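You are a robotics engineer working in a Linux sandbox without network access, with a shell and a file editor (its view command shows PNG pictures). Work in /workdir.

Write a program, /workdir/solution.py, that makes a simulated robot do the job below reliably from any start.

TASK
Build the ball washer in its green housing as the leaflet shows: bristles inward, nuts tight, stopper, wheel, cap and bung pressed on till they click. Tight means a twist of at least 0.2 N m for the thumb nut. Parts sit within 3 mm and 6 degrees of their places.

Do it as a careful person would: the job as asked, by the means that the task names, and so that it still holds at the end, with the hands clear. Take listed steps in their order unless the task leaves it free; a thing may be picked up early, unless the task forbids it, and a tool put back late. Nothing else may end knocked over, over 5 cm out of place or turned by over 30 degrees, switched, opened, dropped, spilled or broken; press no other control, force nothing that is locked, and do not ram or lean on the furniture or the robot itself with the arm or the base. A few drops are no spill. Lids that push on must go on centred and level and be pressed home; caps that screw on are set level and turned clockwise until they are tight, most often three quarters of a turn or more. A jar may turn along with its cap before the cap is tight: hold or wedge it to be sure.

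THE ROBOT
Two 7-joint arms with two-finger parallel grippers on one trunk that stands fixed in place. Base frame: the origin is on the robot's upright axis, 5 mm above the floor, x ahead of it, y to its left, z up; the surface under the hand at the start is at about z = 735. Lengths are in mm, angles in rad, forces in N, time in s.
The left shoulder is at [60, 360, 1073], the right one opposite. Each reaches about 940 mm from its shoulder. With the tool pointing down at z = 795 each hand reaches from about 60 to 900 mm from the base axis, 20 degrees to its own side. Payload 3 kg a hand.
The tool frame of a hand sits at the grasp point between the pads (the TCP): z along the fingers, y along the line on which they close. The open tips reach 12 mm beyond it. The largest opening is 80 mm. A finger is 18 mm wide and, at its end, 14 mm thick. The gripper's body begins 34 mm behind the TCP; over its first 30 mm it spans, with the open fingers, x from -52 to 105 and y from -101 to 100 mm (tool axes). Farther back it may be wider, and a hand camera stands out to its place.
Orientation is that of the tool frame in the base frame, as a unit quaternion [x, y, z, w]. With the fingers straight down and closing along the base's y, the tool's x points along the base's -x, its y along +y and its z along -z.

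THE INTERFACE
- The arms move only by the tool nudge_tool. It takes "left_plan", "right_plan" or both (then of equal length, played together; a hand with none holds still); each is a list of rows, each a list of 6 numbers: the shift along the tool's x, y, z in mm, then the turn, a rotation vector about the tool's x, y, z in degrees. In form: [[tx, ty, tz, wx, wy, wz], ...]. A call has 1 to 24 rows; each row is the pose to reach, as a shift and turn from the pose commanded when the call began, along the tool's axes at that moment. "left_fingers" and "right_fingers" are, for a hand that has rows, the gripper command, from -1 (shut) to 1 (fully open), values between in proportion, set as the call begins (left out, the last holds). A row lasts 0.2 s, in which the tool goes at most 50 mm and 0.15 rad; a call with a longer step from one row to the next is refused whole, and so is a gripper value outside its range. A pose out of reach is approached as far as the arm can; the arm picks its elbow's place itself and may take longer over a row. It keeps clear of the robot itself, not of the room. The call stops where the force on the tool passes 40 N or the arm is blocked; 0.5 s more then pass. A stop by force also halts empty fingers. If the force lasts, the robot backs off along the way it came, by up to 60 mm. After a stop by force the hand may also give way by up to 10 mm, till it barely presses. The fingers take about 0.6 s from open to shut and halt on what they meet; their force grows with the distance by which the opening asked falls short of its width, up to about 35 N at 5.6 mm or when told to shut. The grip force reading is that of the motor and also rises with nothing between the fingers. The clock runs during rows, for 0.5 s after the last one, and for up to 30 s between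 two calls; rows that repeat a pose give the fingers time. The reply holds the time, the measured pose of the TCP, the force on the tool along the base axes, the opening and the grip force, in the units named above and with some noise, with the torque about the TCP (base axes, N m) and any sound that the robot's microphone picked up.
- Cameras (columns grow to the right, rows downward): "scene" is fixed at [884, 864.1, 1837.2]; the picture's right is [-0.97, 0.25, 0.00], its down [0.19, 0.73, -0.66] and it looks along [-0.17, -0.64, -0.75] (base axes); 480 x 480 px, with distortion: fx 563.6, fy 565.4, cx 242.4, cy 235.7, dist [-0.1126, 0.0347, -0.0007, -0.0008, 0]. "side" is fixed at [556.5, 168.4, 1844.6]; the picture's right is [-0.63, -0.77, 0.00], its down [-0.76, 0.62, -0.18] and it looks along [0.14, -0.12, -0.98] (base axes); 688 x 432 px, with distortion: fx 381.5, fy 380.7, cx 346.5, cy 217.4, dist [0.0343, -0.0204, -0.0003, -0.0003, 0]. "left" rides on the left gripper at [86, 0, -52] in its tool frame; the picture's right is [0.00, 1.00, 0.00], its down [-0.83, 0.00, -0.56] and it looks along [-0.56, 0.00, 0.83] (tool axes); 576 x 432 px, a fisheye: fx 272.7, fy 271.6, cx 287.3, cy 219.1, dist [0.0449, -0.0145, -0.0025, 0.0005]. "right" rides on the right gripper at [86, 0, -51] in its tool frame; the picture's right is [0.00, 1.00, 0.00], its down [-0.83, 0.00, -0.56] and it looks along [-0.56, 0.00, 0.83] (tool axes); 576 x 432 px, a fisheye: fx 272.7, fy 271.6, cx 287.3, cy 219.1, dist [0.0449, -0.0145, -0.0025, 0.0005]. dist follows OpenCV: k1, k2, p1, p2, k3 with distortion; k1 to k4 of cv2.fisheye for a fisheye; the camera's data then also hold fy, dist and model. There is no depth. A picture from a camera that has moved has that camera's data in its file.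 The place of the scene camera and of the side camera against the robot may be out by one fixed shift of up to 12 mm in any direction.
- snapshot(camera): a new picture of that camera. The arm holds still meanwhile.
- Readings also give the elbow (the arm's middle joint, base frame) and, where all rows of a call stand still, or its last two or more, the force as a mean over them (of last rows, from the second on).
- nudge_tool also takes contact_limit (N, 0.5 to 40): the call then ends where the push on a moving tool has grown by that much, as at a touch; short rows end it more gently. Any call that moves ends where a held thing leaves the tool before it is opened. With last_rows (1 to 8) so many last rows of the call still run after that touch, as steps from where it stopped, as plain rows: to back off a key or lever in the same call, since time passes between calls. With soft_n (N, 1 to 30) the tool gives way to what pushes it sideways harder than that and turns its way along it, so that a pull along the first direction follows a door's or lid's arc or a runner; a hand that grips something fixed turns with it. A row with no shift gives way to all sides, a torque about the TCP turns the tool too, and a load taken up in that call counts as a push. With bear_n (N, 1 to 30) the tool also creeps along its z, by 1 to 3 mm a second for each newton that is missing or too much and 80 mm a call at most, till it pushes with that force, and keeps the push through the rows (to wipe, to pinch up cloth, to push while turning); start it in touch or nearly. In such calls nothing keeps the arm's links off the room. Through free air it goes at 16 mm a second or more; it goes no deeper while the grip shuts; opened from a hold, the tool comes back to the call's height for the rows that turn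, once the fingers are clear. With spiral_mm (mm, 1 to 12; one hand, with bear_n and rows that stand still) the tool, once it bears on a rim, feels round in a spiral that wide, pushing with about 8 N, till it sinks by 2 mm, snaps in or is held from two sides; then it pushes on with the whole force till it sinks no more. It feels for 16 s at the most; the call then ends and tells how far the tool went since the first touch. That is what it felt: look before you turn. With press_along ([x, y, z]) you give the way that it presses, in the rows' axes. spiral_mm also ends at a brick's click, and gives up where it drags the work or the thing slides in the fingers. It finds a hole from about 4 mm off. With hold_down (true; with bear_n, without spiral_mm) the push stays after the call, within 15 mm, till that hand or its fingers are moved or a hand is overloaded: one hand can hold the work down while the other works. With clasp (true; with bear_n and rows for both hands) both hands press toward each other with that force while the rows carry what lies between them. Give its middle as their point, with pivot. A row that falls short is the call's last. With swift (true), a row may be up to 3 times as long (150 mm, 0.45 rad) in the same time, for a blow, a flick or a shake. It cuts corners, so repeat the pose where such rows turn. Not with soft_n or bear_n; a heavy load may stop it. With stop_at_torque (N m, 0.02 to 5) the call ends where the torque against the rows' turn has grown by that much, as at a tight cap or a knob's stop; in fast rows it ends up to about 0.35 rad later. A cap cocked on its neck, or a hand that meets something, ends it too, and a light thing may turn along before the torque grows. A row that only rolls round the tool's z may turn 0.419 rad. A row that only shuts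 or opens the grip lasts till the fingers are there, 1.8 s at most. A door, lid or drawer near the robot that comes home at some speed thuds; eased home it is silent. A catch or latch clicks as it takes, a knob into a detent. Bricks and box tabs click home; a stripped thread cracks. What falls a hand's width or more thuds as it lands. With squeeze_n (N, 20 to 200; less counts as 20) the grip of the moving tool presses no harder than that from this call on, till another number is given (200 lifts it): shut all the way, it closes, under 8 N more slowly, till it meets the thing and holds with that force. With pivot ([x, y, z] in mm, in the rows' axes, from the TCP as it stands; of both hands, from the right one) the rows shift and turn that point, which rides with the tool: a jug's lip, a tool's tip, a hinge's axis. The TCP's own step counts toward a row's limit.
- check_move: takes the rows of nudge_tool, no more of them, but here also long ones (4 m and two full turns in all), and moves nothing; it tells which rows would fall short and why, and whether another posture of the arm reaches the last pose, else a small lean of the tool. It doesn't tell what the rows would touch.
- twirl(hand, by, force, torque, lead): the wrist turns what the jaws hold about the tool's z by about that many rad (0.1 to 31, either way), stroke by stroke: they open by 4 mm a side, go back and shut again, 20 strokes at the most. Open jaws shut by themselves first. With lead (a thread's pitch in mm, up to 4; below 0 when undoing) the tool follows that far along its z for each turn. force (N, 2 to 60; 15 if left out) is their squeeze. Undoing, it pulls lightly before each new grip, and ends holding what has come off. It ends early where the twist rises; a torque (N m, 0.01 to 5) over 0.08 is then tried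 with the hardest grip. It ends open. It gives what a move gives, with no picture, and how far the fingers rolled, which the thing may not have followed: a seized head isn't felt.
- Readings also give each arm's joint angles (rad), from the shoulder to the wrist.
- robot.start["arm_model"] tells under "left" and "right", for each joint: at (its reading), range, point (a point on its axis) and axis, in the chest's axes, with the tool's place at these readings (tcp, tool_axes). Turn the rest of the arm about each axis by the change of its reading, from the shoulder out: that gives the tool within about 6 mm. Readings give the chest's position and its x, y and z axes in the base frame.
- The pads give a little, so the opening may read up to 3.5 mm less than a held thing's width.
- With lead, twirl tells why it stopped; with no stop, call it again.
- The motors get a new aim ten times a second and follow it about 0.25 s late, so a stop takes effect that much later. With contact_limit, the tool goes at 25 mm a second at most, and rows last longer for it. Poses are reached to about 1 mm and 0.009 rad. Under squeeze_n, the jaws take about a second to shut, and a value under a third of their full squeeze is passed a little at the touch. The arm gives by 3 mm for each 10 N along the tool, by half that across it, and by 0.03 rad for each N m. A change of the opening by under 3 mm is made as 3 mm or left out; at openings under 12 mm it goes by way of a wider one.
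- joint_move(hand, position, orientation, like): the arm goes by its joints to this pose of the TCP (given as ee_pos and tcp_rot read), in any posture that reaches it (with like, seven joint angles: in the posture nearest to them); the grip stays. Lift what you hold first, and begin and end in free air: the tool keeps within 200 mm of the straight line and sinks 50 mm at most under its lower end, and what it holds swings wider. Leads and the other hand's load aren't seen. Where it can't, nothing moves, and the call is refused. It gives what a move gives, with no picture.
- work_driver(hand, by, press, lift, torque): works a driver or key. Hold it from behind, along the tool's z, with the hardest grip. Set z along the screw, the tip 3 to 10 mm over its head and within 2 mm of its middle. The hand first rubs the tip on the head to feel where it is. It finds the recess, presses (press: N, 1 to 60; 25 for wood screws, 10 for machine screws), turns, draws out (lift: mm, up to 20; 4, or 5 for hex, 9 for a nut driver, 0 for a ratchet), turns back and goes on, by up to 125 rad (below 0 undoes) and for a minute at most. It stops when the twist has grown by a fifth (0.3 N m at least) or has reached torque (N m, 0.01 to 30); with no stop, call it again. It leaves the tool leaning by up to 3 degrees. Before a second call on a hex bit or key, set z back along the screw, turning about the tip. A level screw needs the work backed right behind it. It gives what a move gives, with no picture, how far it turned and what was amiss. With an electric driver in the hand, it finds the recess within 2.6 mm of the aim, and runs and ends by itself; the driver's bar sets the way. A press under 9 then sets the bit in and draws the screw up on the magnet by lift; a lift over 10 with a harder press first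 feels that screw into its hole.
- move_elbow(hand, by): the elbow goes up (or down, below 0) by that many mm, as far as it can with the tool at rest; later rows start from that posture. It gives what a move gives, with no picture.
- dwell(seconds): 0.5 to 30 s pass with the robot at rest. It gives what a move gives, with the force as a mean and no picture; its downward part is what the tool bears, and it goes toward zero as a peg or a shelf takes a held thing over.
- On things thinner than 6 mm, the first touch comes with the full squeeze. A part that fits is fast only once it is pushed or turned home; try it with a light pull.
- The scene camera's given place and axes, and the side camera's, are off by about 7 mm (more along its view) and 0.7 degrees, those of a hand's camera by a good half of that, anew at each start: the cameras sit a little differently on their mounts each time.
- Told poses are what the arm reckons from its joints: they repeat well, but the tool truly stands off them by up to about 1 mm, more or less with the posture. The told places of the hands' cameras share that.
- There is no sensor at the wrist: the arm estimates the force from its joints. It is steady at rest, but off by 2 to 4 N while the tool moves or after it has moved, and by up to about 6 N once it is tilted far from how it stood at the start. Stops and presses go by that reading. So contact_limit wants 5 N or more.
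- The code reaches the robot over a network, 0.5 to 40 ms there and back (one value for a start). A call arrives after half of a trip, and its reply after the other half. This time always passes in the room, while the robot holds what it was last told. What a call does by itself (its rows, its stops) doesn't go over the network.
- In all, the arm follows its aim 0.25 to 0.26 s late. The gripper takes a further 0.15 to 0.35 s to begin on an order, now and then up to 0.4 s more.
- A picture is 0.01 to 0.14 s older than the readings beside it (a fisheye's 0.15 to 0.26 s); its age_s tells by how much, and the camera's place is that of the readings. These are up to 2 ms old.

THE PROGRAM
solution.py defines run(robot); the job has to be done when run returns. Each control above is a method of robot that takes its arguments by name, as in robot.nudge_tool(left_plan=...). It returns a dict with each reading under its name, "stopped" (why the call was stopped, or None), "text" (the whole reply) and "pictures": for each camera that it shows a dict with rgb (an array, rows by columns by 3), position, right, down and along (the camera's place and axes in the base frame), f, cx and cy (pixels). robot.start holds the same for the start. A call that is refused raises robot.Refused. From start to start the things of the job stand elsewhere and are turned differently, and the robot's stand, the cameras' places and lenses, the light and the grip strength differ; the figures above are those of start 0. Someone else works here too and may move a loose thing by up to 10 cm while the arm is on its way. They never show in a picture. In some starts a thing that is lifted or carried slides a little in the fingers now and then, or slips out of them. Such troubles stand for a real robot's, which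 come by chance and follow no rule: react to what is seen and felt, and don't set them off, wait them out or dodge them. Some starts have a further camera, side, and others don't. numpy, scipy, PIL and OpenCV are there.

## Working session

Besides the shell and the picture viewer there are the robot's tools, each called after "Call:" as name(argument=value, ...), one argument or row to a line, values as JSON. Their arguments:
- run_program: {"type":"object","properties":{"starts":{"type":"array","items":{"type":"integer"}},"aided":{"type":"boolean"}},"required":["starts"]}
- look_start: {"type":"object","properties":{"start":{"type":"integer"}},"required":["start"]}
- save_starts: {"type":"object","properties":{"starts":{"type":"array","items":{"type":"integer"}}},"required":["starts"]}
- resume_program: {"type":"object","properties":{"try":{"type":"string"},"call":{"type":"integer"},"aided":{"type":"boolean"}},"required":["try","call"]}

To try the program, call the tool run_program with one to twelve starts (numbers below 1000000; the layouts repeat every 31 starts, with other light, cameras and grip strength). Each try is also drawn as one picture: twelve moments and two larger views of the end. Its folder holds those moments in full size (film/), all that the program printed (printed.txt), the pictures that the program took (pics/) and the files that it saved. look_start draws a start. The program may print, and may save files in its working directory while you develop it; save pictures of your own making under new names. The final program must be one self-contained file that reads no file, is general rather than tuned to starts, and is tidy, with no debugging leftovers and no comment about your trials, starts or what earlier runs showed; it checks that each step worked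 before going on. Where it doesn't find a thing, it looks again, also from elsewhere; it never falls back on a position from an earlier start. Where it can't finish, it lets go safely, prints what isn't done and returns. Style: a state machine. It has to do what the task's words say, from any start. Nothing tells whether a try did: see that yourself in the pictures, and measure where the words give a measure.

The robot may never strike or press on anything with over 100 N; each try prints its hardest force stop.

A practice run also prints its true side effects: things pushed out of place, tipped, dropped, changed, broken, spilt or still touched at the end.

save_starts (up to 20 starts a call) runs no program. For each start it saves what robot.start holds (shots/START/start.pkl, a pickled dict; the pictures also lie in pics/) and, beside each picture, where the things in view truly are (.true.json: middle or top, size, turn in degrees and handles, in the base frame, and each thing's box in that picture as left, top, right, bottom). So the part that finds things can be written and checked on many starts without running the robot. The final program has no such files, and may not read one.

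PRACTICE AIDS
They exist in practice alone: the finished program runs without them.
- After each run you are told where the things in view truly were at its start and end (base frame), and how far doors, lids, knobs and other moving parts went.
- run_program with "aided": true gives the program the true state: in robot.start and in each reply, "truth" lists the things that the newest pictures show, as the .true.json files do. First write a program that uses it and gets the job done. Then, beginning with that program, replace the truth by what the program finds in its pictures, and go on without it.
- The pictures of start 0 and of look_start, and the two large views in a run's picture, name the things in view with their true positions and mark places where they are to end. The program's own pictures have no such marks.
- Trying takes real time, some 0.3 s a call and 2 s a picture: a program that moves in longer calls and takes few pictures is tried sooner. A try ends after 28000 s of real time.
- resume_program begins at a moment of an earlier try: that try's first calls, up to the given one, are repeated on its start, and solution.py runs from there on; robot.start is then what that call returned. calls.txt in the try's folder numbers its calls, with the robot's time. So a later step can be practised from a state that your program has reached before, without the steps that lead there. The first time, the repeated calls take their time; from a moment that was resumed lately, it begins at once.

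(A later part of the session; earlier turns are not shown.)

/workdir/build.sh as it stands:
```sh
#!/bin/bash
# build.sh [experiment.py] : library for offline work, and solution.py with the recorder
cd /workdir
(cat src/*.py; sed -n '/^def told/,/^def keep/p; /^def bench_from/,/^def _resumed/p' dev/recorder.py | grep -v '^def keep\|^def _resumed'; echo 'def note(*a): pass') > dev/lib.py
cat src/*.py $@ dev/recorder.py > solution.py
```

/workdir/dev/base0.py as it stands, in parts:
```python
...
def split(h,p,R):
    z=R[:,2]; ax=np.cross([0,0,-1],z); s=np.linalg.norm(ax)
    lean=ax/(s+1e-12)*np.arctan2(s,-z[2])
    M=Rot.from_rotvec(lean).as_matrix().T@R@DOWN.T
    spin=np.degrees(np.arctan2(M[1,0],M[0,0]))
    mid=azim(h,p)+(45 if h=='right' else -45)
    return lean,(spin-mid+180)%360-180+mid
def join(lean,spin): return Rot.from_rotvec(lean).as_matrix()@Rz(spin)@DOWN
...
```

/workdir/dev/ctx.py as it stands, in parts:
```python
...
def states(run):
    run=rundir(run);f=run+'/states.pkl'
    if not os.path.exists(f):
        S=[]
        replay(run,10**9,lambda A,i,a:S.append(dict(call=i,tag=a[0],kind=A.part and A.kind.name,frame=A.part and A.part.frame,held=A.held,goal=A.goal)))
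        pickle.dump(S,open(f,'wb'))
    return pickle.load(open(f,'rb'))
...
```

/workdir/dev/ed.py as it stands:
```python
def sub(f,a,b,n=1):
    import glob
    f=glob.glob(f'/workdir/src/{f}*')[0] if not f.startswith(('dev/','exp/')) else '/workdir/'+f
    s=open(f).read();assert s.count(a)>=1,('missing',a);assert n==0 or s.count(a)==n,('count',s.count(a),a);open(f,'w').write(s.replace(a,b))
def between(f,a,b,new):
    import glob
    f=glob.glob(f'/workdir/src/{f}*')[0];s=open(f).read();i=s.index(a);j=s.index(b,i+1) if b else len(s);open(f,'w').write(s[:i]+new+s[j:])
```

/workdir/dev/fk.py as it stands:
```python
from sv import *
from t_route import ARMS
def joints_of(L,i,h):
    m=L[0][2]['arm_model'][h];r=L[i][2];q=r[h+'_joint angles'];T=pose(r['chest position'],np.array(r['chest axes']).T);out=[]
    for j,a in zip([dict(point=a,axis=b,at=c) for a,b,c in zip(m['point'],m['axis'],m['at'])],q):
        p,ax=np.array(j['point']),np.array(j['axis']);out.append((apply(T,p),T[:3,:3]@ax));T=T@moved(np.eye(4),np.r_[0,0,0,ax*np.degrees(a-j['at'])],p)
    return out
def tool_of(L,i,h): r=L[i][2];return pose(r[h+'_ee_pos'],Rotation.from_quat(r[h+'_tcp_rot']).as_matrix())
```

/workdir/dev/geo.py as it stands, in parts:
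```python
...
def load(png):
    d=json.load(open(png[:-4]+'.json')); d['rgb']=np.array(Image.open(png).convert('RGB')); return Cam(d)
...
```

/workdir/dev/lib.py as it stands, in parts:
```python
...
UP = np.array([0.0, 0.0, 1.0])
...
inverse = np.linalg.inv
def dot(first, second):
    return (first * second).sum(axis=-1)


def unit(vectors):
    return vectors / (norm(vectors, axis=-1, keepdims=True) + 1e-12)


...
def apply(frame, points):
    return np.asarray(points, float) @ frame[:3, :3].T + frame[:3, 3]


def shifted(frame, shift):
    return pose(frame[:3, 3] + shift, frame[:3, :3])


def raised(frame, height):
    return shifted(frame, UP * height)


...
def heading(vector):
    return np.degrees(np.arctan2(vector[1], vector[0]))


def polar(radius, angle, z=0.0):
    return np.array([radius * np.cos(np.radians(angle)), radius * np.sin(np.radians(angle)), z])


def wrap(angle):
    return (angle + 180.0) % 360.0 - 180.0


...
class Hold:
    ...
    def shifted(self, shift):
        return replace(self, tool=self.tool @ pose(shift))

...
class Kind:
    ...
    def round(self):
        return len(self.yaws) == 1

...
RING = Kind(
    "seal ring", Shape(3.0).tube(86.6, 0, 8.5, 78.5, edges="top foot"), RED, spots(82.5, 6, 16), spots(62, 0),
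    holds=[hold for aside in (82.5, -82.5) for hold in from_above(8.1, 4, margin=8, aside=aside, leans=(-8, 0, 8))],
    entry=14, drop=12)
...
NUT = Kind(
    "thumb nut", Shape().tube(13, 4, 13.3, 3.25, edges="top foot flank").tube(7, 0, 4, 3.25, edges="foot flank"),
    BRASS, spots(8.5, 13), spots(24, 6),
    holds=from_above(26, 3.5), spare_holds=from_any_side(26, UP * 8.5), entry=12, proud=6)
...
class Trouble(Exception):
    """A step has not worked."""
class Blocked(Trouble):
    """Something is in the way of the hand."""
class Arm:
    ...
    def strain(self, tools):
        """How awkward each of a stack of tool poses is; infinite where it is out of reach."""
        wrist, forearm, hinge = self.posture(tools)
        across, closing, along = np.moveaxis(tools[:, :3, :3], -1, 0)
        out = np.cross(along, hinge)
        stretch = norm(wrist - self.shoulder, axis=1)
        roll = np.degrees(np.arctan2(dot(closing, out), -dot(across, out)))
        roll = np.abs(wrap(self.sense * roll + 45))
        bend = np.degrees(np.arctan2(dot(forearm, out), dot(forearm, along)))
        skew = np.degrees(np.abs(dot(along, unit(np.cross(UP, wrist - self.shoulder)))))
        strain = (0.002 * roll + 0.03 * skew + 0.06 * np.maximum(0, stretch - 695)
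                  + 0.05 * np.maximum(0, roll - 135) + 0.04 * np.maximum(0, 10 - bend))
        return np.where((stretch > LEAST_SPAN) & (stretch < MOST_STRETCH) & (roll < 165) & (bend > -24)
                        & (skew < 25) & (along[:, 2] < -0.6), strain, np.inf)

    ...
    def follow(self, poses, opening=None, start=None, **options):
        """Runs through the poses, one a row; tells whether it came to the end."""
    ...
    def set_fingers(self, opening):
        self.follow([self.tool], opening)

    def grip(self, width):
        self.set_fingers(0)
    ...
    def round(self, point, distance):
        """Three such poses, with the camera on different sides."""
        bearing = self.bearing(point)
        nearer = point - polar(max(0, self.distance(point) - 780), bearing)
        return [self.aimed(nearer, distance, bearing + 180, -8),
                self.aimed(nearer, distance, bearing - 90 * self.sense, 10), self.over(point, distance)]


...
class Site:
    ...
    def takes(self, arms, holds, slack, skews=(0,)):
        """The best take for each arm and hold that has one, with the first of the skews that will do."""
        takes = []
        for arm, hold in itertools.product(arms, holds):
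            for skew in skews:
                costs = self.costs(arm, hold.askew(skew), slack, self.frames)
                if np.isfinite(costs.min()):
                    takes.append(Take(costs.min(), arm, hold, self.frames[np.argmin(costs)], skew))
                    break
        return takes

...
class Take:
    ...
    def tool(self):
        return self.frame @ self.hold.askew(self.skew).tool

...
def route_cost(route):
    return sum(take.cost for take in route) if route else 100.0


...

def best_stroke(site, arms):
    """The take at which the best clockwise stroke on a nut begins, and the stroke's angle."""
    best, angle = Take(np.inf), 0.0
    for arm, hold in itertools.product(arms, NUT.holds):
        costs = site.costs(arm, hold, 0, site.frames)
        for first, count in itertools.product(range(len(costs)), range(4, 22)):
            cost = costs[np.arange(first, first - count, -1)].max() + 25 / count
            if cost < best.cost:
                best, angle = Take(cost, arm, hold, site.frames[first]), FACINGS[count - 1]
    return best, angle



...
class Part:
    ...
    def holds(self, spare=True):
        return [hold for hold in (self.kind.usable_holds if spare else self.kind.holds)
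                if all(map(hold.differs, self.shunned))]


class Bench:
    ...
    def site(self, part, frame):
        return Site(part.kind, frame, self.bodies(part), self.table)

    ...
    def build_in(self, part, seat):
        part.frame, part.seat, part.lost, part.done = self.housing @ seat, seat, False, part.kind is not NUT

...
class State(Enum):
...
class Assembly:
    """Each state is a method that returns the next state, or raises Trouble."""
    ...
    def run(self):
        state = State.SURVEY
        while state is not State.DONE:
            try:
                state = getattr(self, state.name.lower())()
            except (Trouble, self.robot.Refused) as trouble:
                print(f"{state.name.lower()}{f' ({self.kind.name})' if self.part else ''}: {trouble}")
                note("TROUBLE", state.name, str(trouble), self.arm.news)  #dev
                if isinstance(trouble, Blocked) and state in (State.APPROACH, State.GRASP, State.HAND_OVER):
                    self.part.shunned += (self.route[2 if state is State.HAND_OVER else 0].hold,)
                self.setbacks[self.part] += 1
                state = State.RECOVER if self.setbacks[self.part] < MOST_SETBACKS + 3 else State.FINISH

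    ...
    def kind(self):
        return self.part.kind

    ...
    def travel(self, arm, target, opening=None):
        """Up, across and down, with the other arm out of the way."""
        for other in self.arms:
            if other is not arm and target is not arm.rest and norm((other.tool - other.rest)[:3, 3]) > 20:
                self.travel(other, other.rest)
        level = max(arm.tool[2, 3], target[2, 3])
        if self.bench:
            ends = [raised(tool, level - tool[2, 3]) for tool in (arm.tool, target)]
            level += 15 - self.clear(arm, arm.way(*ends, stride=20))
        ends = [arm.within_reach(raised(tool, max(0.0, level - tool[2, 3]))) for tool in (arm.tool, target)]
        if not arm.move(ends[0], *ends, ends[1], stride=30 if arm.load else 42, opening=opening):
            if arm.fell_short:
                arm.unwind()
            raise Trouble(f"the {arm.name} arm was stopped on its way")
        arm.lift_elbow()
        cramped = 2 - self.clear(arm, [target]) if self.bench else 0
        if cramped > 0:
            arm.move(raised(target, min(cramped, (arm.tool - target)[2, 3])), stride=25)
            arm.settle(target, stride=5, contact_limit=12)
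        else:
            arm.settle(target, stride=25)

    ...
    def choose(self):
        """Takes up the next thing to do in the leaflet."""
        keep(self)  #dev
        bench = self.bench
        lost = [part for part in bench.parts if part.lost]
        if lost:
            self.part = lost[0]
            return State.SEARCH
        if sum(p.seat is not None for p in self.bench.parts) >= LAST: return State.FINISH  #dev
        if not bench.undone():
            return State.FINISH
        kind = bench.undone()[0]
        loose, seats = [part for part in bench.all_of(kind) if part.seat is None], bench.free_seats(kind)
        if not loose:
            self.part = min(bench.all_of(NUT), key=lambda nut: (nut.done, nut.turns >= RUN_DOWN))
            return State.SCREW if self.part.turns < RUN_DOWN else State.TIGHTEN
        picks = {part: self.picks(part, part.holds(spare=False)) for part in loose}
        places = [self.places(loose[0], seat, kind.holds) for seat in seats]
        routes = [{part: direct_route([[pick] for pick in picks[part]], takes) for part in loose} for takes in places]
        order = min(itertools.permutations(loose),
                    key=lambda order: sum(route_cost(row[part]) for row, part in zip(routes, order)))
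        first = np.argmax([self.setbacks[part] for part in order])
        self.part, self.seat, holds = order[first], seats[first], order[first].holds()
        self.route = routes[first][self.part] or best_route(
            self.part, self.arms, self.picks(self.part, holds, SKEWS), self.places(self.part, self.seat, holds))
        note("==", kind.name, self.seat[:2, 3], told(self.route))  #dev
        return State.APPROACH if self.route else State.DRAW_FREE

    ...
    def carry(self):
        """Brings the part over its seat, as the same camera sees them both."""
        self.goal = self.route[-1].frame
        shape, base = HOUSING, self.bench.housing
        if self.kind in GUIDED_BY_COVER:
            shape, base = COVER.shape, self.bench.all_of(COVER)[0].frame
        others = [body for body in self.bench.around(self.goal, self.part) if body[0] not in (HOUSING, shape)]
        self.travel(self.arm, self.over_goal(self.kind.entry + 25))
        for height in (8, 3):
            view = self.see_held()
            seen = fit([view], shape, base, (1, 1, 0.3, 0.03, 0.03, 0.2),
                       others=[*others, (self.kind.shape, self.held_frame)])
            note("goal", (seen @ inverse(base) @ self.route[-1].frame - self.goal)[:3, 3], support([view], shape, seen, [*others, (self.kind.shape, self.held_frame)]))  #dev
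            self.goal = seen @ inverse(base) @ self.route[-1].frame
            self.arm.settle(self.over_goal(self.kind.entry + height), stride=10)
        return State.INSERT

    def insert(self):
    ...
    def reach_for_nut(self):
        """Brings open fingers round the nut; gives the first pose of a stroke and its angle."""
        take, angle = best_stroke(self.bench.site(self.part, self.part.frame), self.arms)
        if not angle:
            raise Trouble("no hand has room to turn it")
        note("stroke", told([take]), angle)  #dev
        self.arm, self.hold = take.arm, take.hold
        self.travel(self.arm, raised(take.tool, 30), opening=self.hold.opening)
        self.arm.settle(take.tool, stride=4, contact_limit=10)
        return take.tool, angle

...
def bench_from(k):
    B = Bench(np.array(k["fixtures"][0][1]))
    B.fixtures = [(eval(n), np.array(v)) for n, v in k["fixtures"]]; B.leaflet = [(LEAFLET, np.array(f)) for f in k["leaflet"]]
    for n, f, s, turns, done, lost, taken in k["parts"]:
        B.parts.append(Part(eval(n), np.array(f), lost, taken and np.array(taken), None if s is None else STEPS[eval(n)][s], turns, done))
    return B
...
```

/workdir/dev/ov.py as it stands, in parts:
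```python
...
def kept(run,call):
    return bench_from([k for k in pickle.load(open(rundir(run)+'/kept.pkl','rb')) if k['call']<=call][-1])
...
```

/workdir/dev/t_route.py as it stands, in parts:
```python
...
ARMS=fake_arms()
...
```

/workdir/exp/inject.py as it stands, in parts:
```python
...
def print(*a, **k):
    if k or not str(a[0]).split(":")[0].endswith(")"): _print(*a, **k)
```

```bash
cd /workdir/dev && cat > t_ring.py <<'E'
from t_121 import *
for d in sorted(glob.glob('/workdir/runs/03[1-4]*')):
    try: L=pickle.load(open(d+'/rec.pkl','rb'));S=pickle.load(open(d+'/states.pkl','rb'))
    except Exception: continue
    for s in S:
        if s['tag']=='insert' and s['kind']=='seal ring':
            i=s['call'];h='left' if 'left_plan' in L[i][1] else 'right'
            j=max(k for k in range(i) if L[k][0]=='snapshot')
            T={t['name']:t for t in L[j][2].get('truth',[])}
            ring=[t for n,t in T.items() if 'ring' in n];fb=[t for n,t in T.items() if 'floor' in n]
            if not ring or not fb: print(d[-12:],'no truth');continue
            k=max(k for k in range(j) if h+'_ee_pos' in L[k][2])
            tool0=tool_of(L,k,h);tool=tool_of(L,i,h)
            c=apply(tool@inverse(tool0),ring[0]['centre'])
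            br=np.mean([t['centre'] for t in L[j][2]['truth'] if 'stiff' in t['name'] or 'soft' in t['name']],axis=0)
            nb=len([t['centre'] for t in L[j][2]['truth'] if 'stiff' in t['name'] or 'soft' in t['name']])
            held=s['tool']@s['held']
            ax=br if nb==6 else np.array(fb[0]['centre'])
            sg=np.sign(s['held'][1,3])
            print(d[-12:],h[0],sg,'h %.1f'%((held-s['goal'])[2,3]),'true off (tool xy)',((c-ax)@tool[:3,:2]*(1,sg)).round(1),'held err',((held[:3,3]-c)@tool[:3,:2]*(1,sg)).round(1),'goal err',((s['goal'][:3,3]-ax)@tool[:3,:2]*(1,sg)).round(1),'aim err',((held-s['goal'])[:3,3]@tool[:3,:2]*(1,sg)).round(1),nb,ring[0].get('tilt'))
E
python t_ring.py
```

```text
/032_start32 r -1.0 h 9.8 true off (tool xy) [-0.5  0.1] held err [0.3 0.1] goal err [-0.3  0. ] aim err [0.1 0.1] 6 0
/032_start38 r -1.0 h 14.4 true off (tool xy) [-5.9  0.8] held err [1.3 0.2] goal err [-1.7  0.4] aim err [-2.9  0.6] 6 1
/032_start38 r -1.0 h 10.9 true off (tool xy) [-3.6 -0.4] held err [0.3 0.7] goal err [-1.8  0.4] aim err [-1.5 -0.1] 6 0
/032_start39 r -1.0 h 14.0 true off (tool xy) [-5.   0.3] held err [1.1 0. ] goal err [-1.6  0.3] aim err [-2.3  0.1] 6 0
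/032_start40 r -1.0 h 10.6 true off (tool xy) [-0.5  0.4] held err [-0.5 -0.4] goal err [-1.1 -0.5] aim err [0.1 0.5] 6 0
/032_start47 r -1.0 h 10.3 true off (tool xy) [0.3 0. ] held err [0.7 0.3] goal err [0.5 0.2] aim err [0.4 0.1] 6 0
/033_start31 r -1.0 h 10.7 true off (tool xy) [ 0.3 -0.2] held err [-0.4  0.5] goal err [0.4 0. ] aim err [-0.5  0.3] 6 0
/033_start34 r -1.0 h 10.9 true off (tool xy) [-1.1  1. ] held err [ 0.1 -0.4] goal err [-0.5  0.5] aim err [-0.6  0. ] 6 4
/033_start35 r -1.0 h 10.6 true off (tool xy) [-0.6  0.6] held err [0.5 0. ] goal err [-0.2  0.9] aim err [ 0.1 -0.2] 6 0
/033_start36 r -1.0 h 12.0 true off (tool xy) [0.9 0.3] held err [-1.9 -0.3] goal err [-1.6 -0. ] aim err [0.5 0. ] 6 0
/033_start37 r -1.0 h 13.9 true off (tool xy) [-1.  1.] held err [ 0.2 -0.7] goal err [-0.5  0. ] aim err [-0.3  0.3] 6 0
/033_start37 r -1.0 h 10.6 true off (tool xy) [-1.1 -0.4] held err [ 0.5 -0.4] goal err [-0.7 -0.2] aim err [ 0.1 -0.7] 6 0
/033_start41 r -1.0 h 12.6 true off (tool xy) [-0.6  0.9] held err [0.7 0.5] goal err [0.6 0.9] aim err [-0.5  0.4] 6 0
/033_start43 r -1.0 h 11.3 true off (tool xy) [0.4 0.1] held err [ 0.2 -0.4] goal err [ 0.4 -0.2] aim err [ 0.2 -0.1] 6 0
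/033_start45 r -1.0 h 10.7 true off (tool xy) [-0.2  1.4] held err [-0.4 -0.6] goal err [-0.4  0.5] aim err [-0.3  0.4] 6 0
/033_start50 r -1.0 h 9.9 true off (tool xy) [-0.  -0.6] held err [-0.8 -0.5] goal err [-1.2 -0.5] aim err [ 0.3 -0.6] 6 0
/033_start52 r -1.0 h 11.5 true off (tool xy) [-38.2  16.6] held err [-0.8 -1.2] goal err [-38.9  15.7] aim err [-0.1 -0.3] 6 0
/033_start54 r -1.0 h 10.7 true off (tool xy) [-0.2 -0. ] held err [ 0.2 -0.3] goal err [ 0.5 -0.5] aim err [-0.5  0.2] 6 0
034_start110 r -1.0 h 10.4 true off (tool xy) [0.  1.1] held err [-0.1 -0.8] goal err [-0.   0.1] aim err [-0.1  0.3] 6 0
034_start111 r -1.0 h 9.1 true off (tool xy) [0.9 0.6] held err [-0.  -0.3] goal err [0.5 0.4] aim err [ 0.3 -0. ] 6 0
034_start112 r -1.0 h 13.9 true off (tool xy) [-2.5  1. ] held err [ 3.  -0.3] goal err [-0.4  0.5] aim err [1.  0.3] 6 0
034_start112 r -1.0 h 10.7 true off (tool xy) [-0.9  0.3] held err [0.4 0.6] goal err [-0.5  0.7] aim err [-0.   0.2] 6 1
034_start113 r -1.0 h 13.3 true off (tool xy) [-0.6  0.3] held err [-0.3  0.2] goal err [-0.7  0.3] aim err [-0.2  0.3] 6 0
034_start114 r -1.0 h 10.4 true off (tool xy) [-0.4  0.2] held err [-0.4  0.3] goal err [-0.5  0.6] aim err [-0.3 -0.1] 6 0
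034_start115 r -1.0 h 11.1 true off (tool xy) [-0.5  0.6] held err [ 0.  -0.1] goal err [-0.1  0.3] aim err [-0.3  0.2] 6 1
034_start116 r -1.0 h 12.9 true off (tool xy) [ 2.7 -0.6] held err [-3.5  1. ] goal err [-0.1 -0.1] aim err [-0.7  0.5] 6 1
034_start116 l 1.0 h 13.8 true off (tool xy) [-1.2  1.4] held err [ 0.2 -0.8] goal err [-0.8  0.4] aim err [-0.1  0.2] 6 1
034_start116 l 1.0 h 14.3 true off (tool xy) [-0.7  1.2] held err [ 0.3 -0.3] goal err [-0.9  0. ] aim err [0.5 0.9] 6 0
034_start116 l 1.0 h 12.5 true off (tool xy) [-1.2  0.1] held err [-0.1  0. ] goal err [-1.   0.2] aim err [-0.3 -0.1] 6 0
034_start117 r -1.0 h 10.9 true off (tool xy) [0.8 0.5] held err [-0.1 -0.3] goal err [-0.1 -0.1] aim err [0.8 0.2] 6 0
```

```bash
cd /workdir/dev && cat > t_all.py <<'E'
# plans every step offline for one run of each layout
from t_route import *
import lib,sys
lib.keep=lambda A:None; lib.LAST=99
def work(d):
    k=pickle.load(open(d+'/kept.pkl','rb'))[0]
    if k['done']: return None
    A=Assembly.__new__(Assembly);A.arms=ARMS;A.bench=bench_from(k);A.setbacks=Counter();A.part=None;out=[]
    if any(p.lost for p in A.bench.parts): return None
    while True:
        s=A.choose()
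        if s is State.FINISH: break
        if s in(State.SCREW,State.TIGHTEN):
            try: take,angle=best_stroke(A.bench.site(A.part,A.part.frame),A.arms)
            except TypeError: take,angle=best_stroke(A.bench.site(A.part,A.part.frame),A.arms,NUT.holds)
            out.append(('turn',take.cost,angle));A.part.turns=9;A.part.done=True;continue
        out.append((A.kind.name,route_cost(A.route),len(A.route)//2));A.part.taken_at=A.part.frame;A.bench.build_in(A.part,A.seat)
    return d,out
if __name__=='__main__':
    D={}
    for d in sorted(glob.glob('/workdir/runs/03[1-9]*/kept.pkl')):
        d=os.path.dirname(d)
        try:
            k=pickle.load(open(d+'/kept.pkl','rb'))[0]
            if not k['done'] and len(k['parts'][0])==7 and not any(p[5] for p in k['parts']): D[int(d.split('start')[-1])%31]=d
        except Exception: pass
    print(sorted(D))
    R=[r for r in mp.Pool(2).map(work,[D[k] for k in sorted(D)]) if r]
    pickle.dump(R,open(sys.argv[1],'wb'))
    for d,out in R: print(d[-12:],' '.join(f"{n.split()[0]}:{c:.1f}/{l:g}" for n,c,l in out if c>5 or (n!='turn' and l!=1)))
E
cp lib.py lib_old.py; time python t_all.py plan_old.pkl
cd /workdir/dev && python - <<'E'
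from ed import *
sub('40','''        roll = np.degrees(np.arctan2(dot(closing, out), -dot(across, out)))
        roll = np.abs(wrap(self.sense * roll + 45))
        bend = np.degrees(np.arctan2(dot(forearm, out), dot(forearm, along)))
        skew = np.degrees(np.abs(dot(along, unit(np.cross(UP, wrist - self.shoulder)))))
''','''        skew = np.degrees(np.abs(dot(along, unit(np.cross(UP, wrist - self.shoulder)))))
        roll = np.degrees(np.arctan2(dot(closing, out), -dot(across, out)))
        roll = np.abs(wrap(self.sense * roll + 45)) + 0.5 * skew
        bend = np.degrees(np.arctan2(dot(forearm, out), dot(forearm, along)))
''')
sub('40','''        self.follow([self.tool], opening)

''','''        """Gives the order again if a stop has halted the fingers."""
        if not any(self.follow([self.tool], opening) for _ in range(4)):
            raise Trouble("the fingers are stuck")

''')
sub('50','''def best_stroke(site, arms):''','''def best_stroke(site, arms, holds):''')
sub('50','''itertools.product(arms, NUT.holds):''','''itertools.product(arms, holds):''')
sub('70','''                if isinstance(trouble, Blocked) and state in (State.APPROACH, State.GRASP, State.HAND_OVER):''','''                if isinstance(trouble, Blocked) and self.route:''')
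sub('70','''            raise Trouble(f"the {arm.name} arm was stopped on its way")''','''            raise Blocked(f"the {arm.name} arm was stopped on its way")''')
sub('70','''        bench = self.bench
        lost = [''','''        bench, self.route = self.bench, []
        lost = [''')
sub('70','''self.part.frame), self.arms)
        if not angle:''','''self.part.frame), self.arms, self.part.holds(spare=False))
        if not angle:''')
sub('70','''        self.arm, self.hold = take.arm, take.hold
        self.travel(self.arm, raised(take.tool, 30)''','''        self.arm, self.hold, self.route = take.arm, take.hold, [take]
        self.travel(self.arm, raised(take.tool, 30)''')
sub('70','''            self.goal = seen @ inverse(base) @ self.route[-1].frame
''','''            self.goal = seen @ inverse(base) @ self.route[-1].frame
            if self.kind is RING:       # its held side can't give way, so that side gets most of the play
                self.goal = shifted(self.goal, polar(0.6, heading((self.arm.tool - self.goal)[:3, 3])))
''')
E
cd .. && ./build.sh exp/last.py && cd dev && python t_all.py plan_new.pkl
```

```text
[0, 1, 2, 3, 4, 5, 6, 7, 8, 9, 10, 11, 12, 13, 14, 16, 17, 18, 19, 20, 21, 22, 23, 24, 25, 26, 27, 28, 29, 30]
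035_start124 turn:5.8/52.5
035_start125 
035_start126 turn:5.4/60
035_start127 turn:5.4/60
035_start128 floor:7.3/1 cover:5.3/1
035_start129 turn:6.0/45
/033_start37 soft:5.6/1
/032_start38 soft:5.7/1
/032_start39 soft:6.5/1
/032_start40 turn:6.8/45
/033_start41 
/031_start42 turn:5.1/60
/033_start43 
/031_start44 
/033_start45 
/032_start47 
034_start110 turn:6.8/37.5 towel:5.6/1
034_start111 
034_start112 
034_start113 soft:5.7/1 turn:5.4/52.5
034_start114 turn:5.4/60
034_start115 
034_start116 
034_start117 
035_start118 turn:5.6/60 towel:5.5/1
035_start119 
035_start120 
035_start121 soft:7.1/1
035_start122 turn:6.0/52.5 towel:6.0/1
035_start123 turn:8.2/37.5 towel:5.8/1
[0, 1, 2, 3, 4, 5, 6, 7, 8, 9, 10, 11, 12, 13, 14, 16, 17, 18, 19, 20, 21, 22, 23, 24, 25, 26, 27, 28, 29, 30]
Still running in the background as job /tmp/bash_jobs.1000/6be4238ec203 (pid 11199).
real	5m26.534s
user	9m56.011s
sys	0m4.741s
```

```bash
tail -30 /tmp/bash_jobs.1000/6be4238ec203/stdout | grep ":"; cd /workdir; for f in runs/035*; do echo -n "${f##*start}: "; grep -c "meet" $f/notes.txt | tr '\n' ' '; grep -E "noclick|press" $f/notes.txt | cut -c1-40 | tr '\n' ' '; grep " push " $f/notes.txt | awk '{printf "%s/%s ", $3,$NF}'; echo; done
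```

```text
035_start124 turn:5.9/52.5
035_start125 turn:5.1/60
035_start126 turn:5.5/60
035_start127 turn:5.5/52.5
035_start128 floor:7.5/1 cover:5.4/1
035_start129 turn:6.0/45
/033_start37 soft:5.6/1
/032_start38 soft:5.8/1
/032_start39 soft:6.6/1
/032_start40 turn:6.8/45
/031_start42 turn:5.2/60
034_start110 turn:6.8/37.5 towel:6.5/1
034_start113 soft:5.8/1 turn:5.4/60
034_start114 turn:5.5/52.5
035_start118 turn:5.7/52.5 towel:6.4/1
035_start121 soft:23.2/4
035_start122 turn:6.1/45 towel:6.6/1
035_start123 turn:8.4/37.5 towel:6.6/1
118: 0 0.08/True 0.25/True -0.88/True 0.83/True 
119: 0 -0.36/True -0.31/True -0.38/True 0.88/True 
120: 0 -1.69/True -0.39/True 0.16/True 0.92/True 
121: 0 
122: 1 -2.27/True -0.72/True 0.07/True 1.02/True 
123: 0 0.61/True 0.59/True 0.0/True 0.77/True 
124: 0 -0.04/True -0.49/True -0.01/True 0.85/True 
125: 1 -1.44/True -0.66/True -0.15/True 0.09/True 
126: 0 -0.23/True -0.93/True 0.12/True 0.41/True 
127: 0 0.37/True -0.07/True -1.03/True 0.73/True 
128: 0 0.46/True -0.33/True -0.1/True 0.5/True 
129: 0 0.22/True 0.07/True 0.32/True 0.64/True 
```

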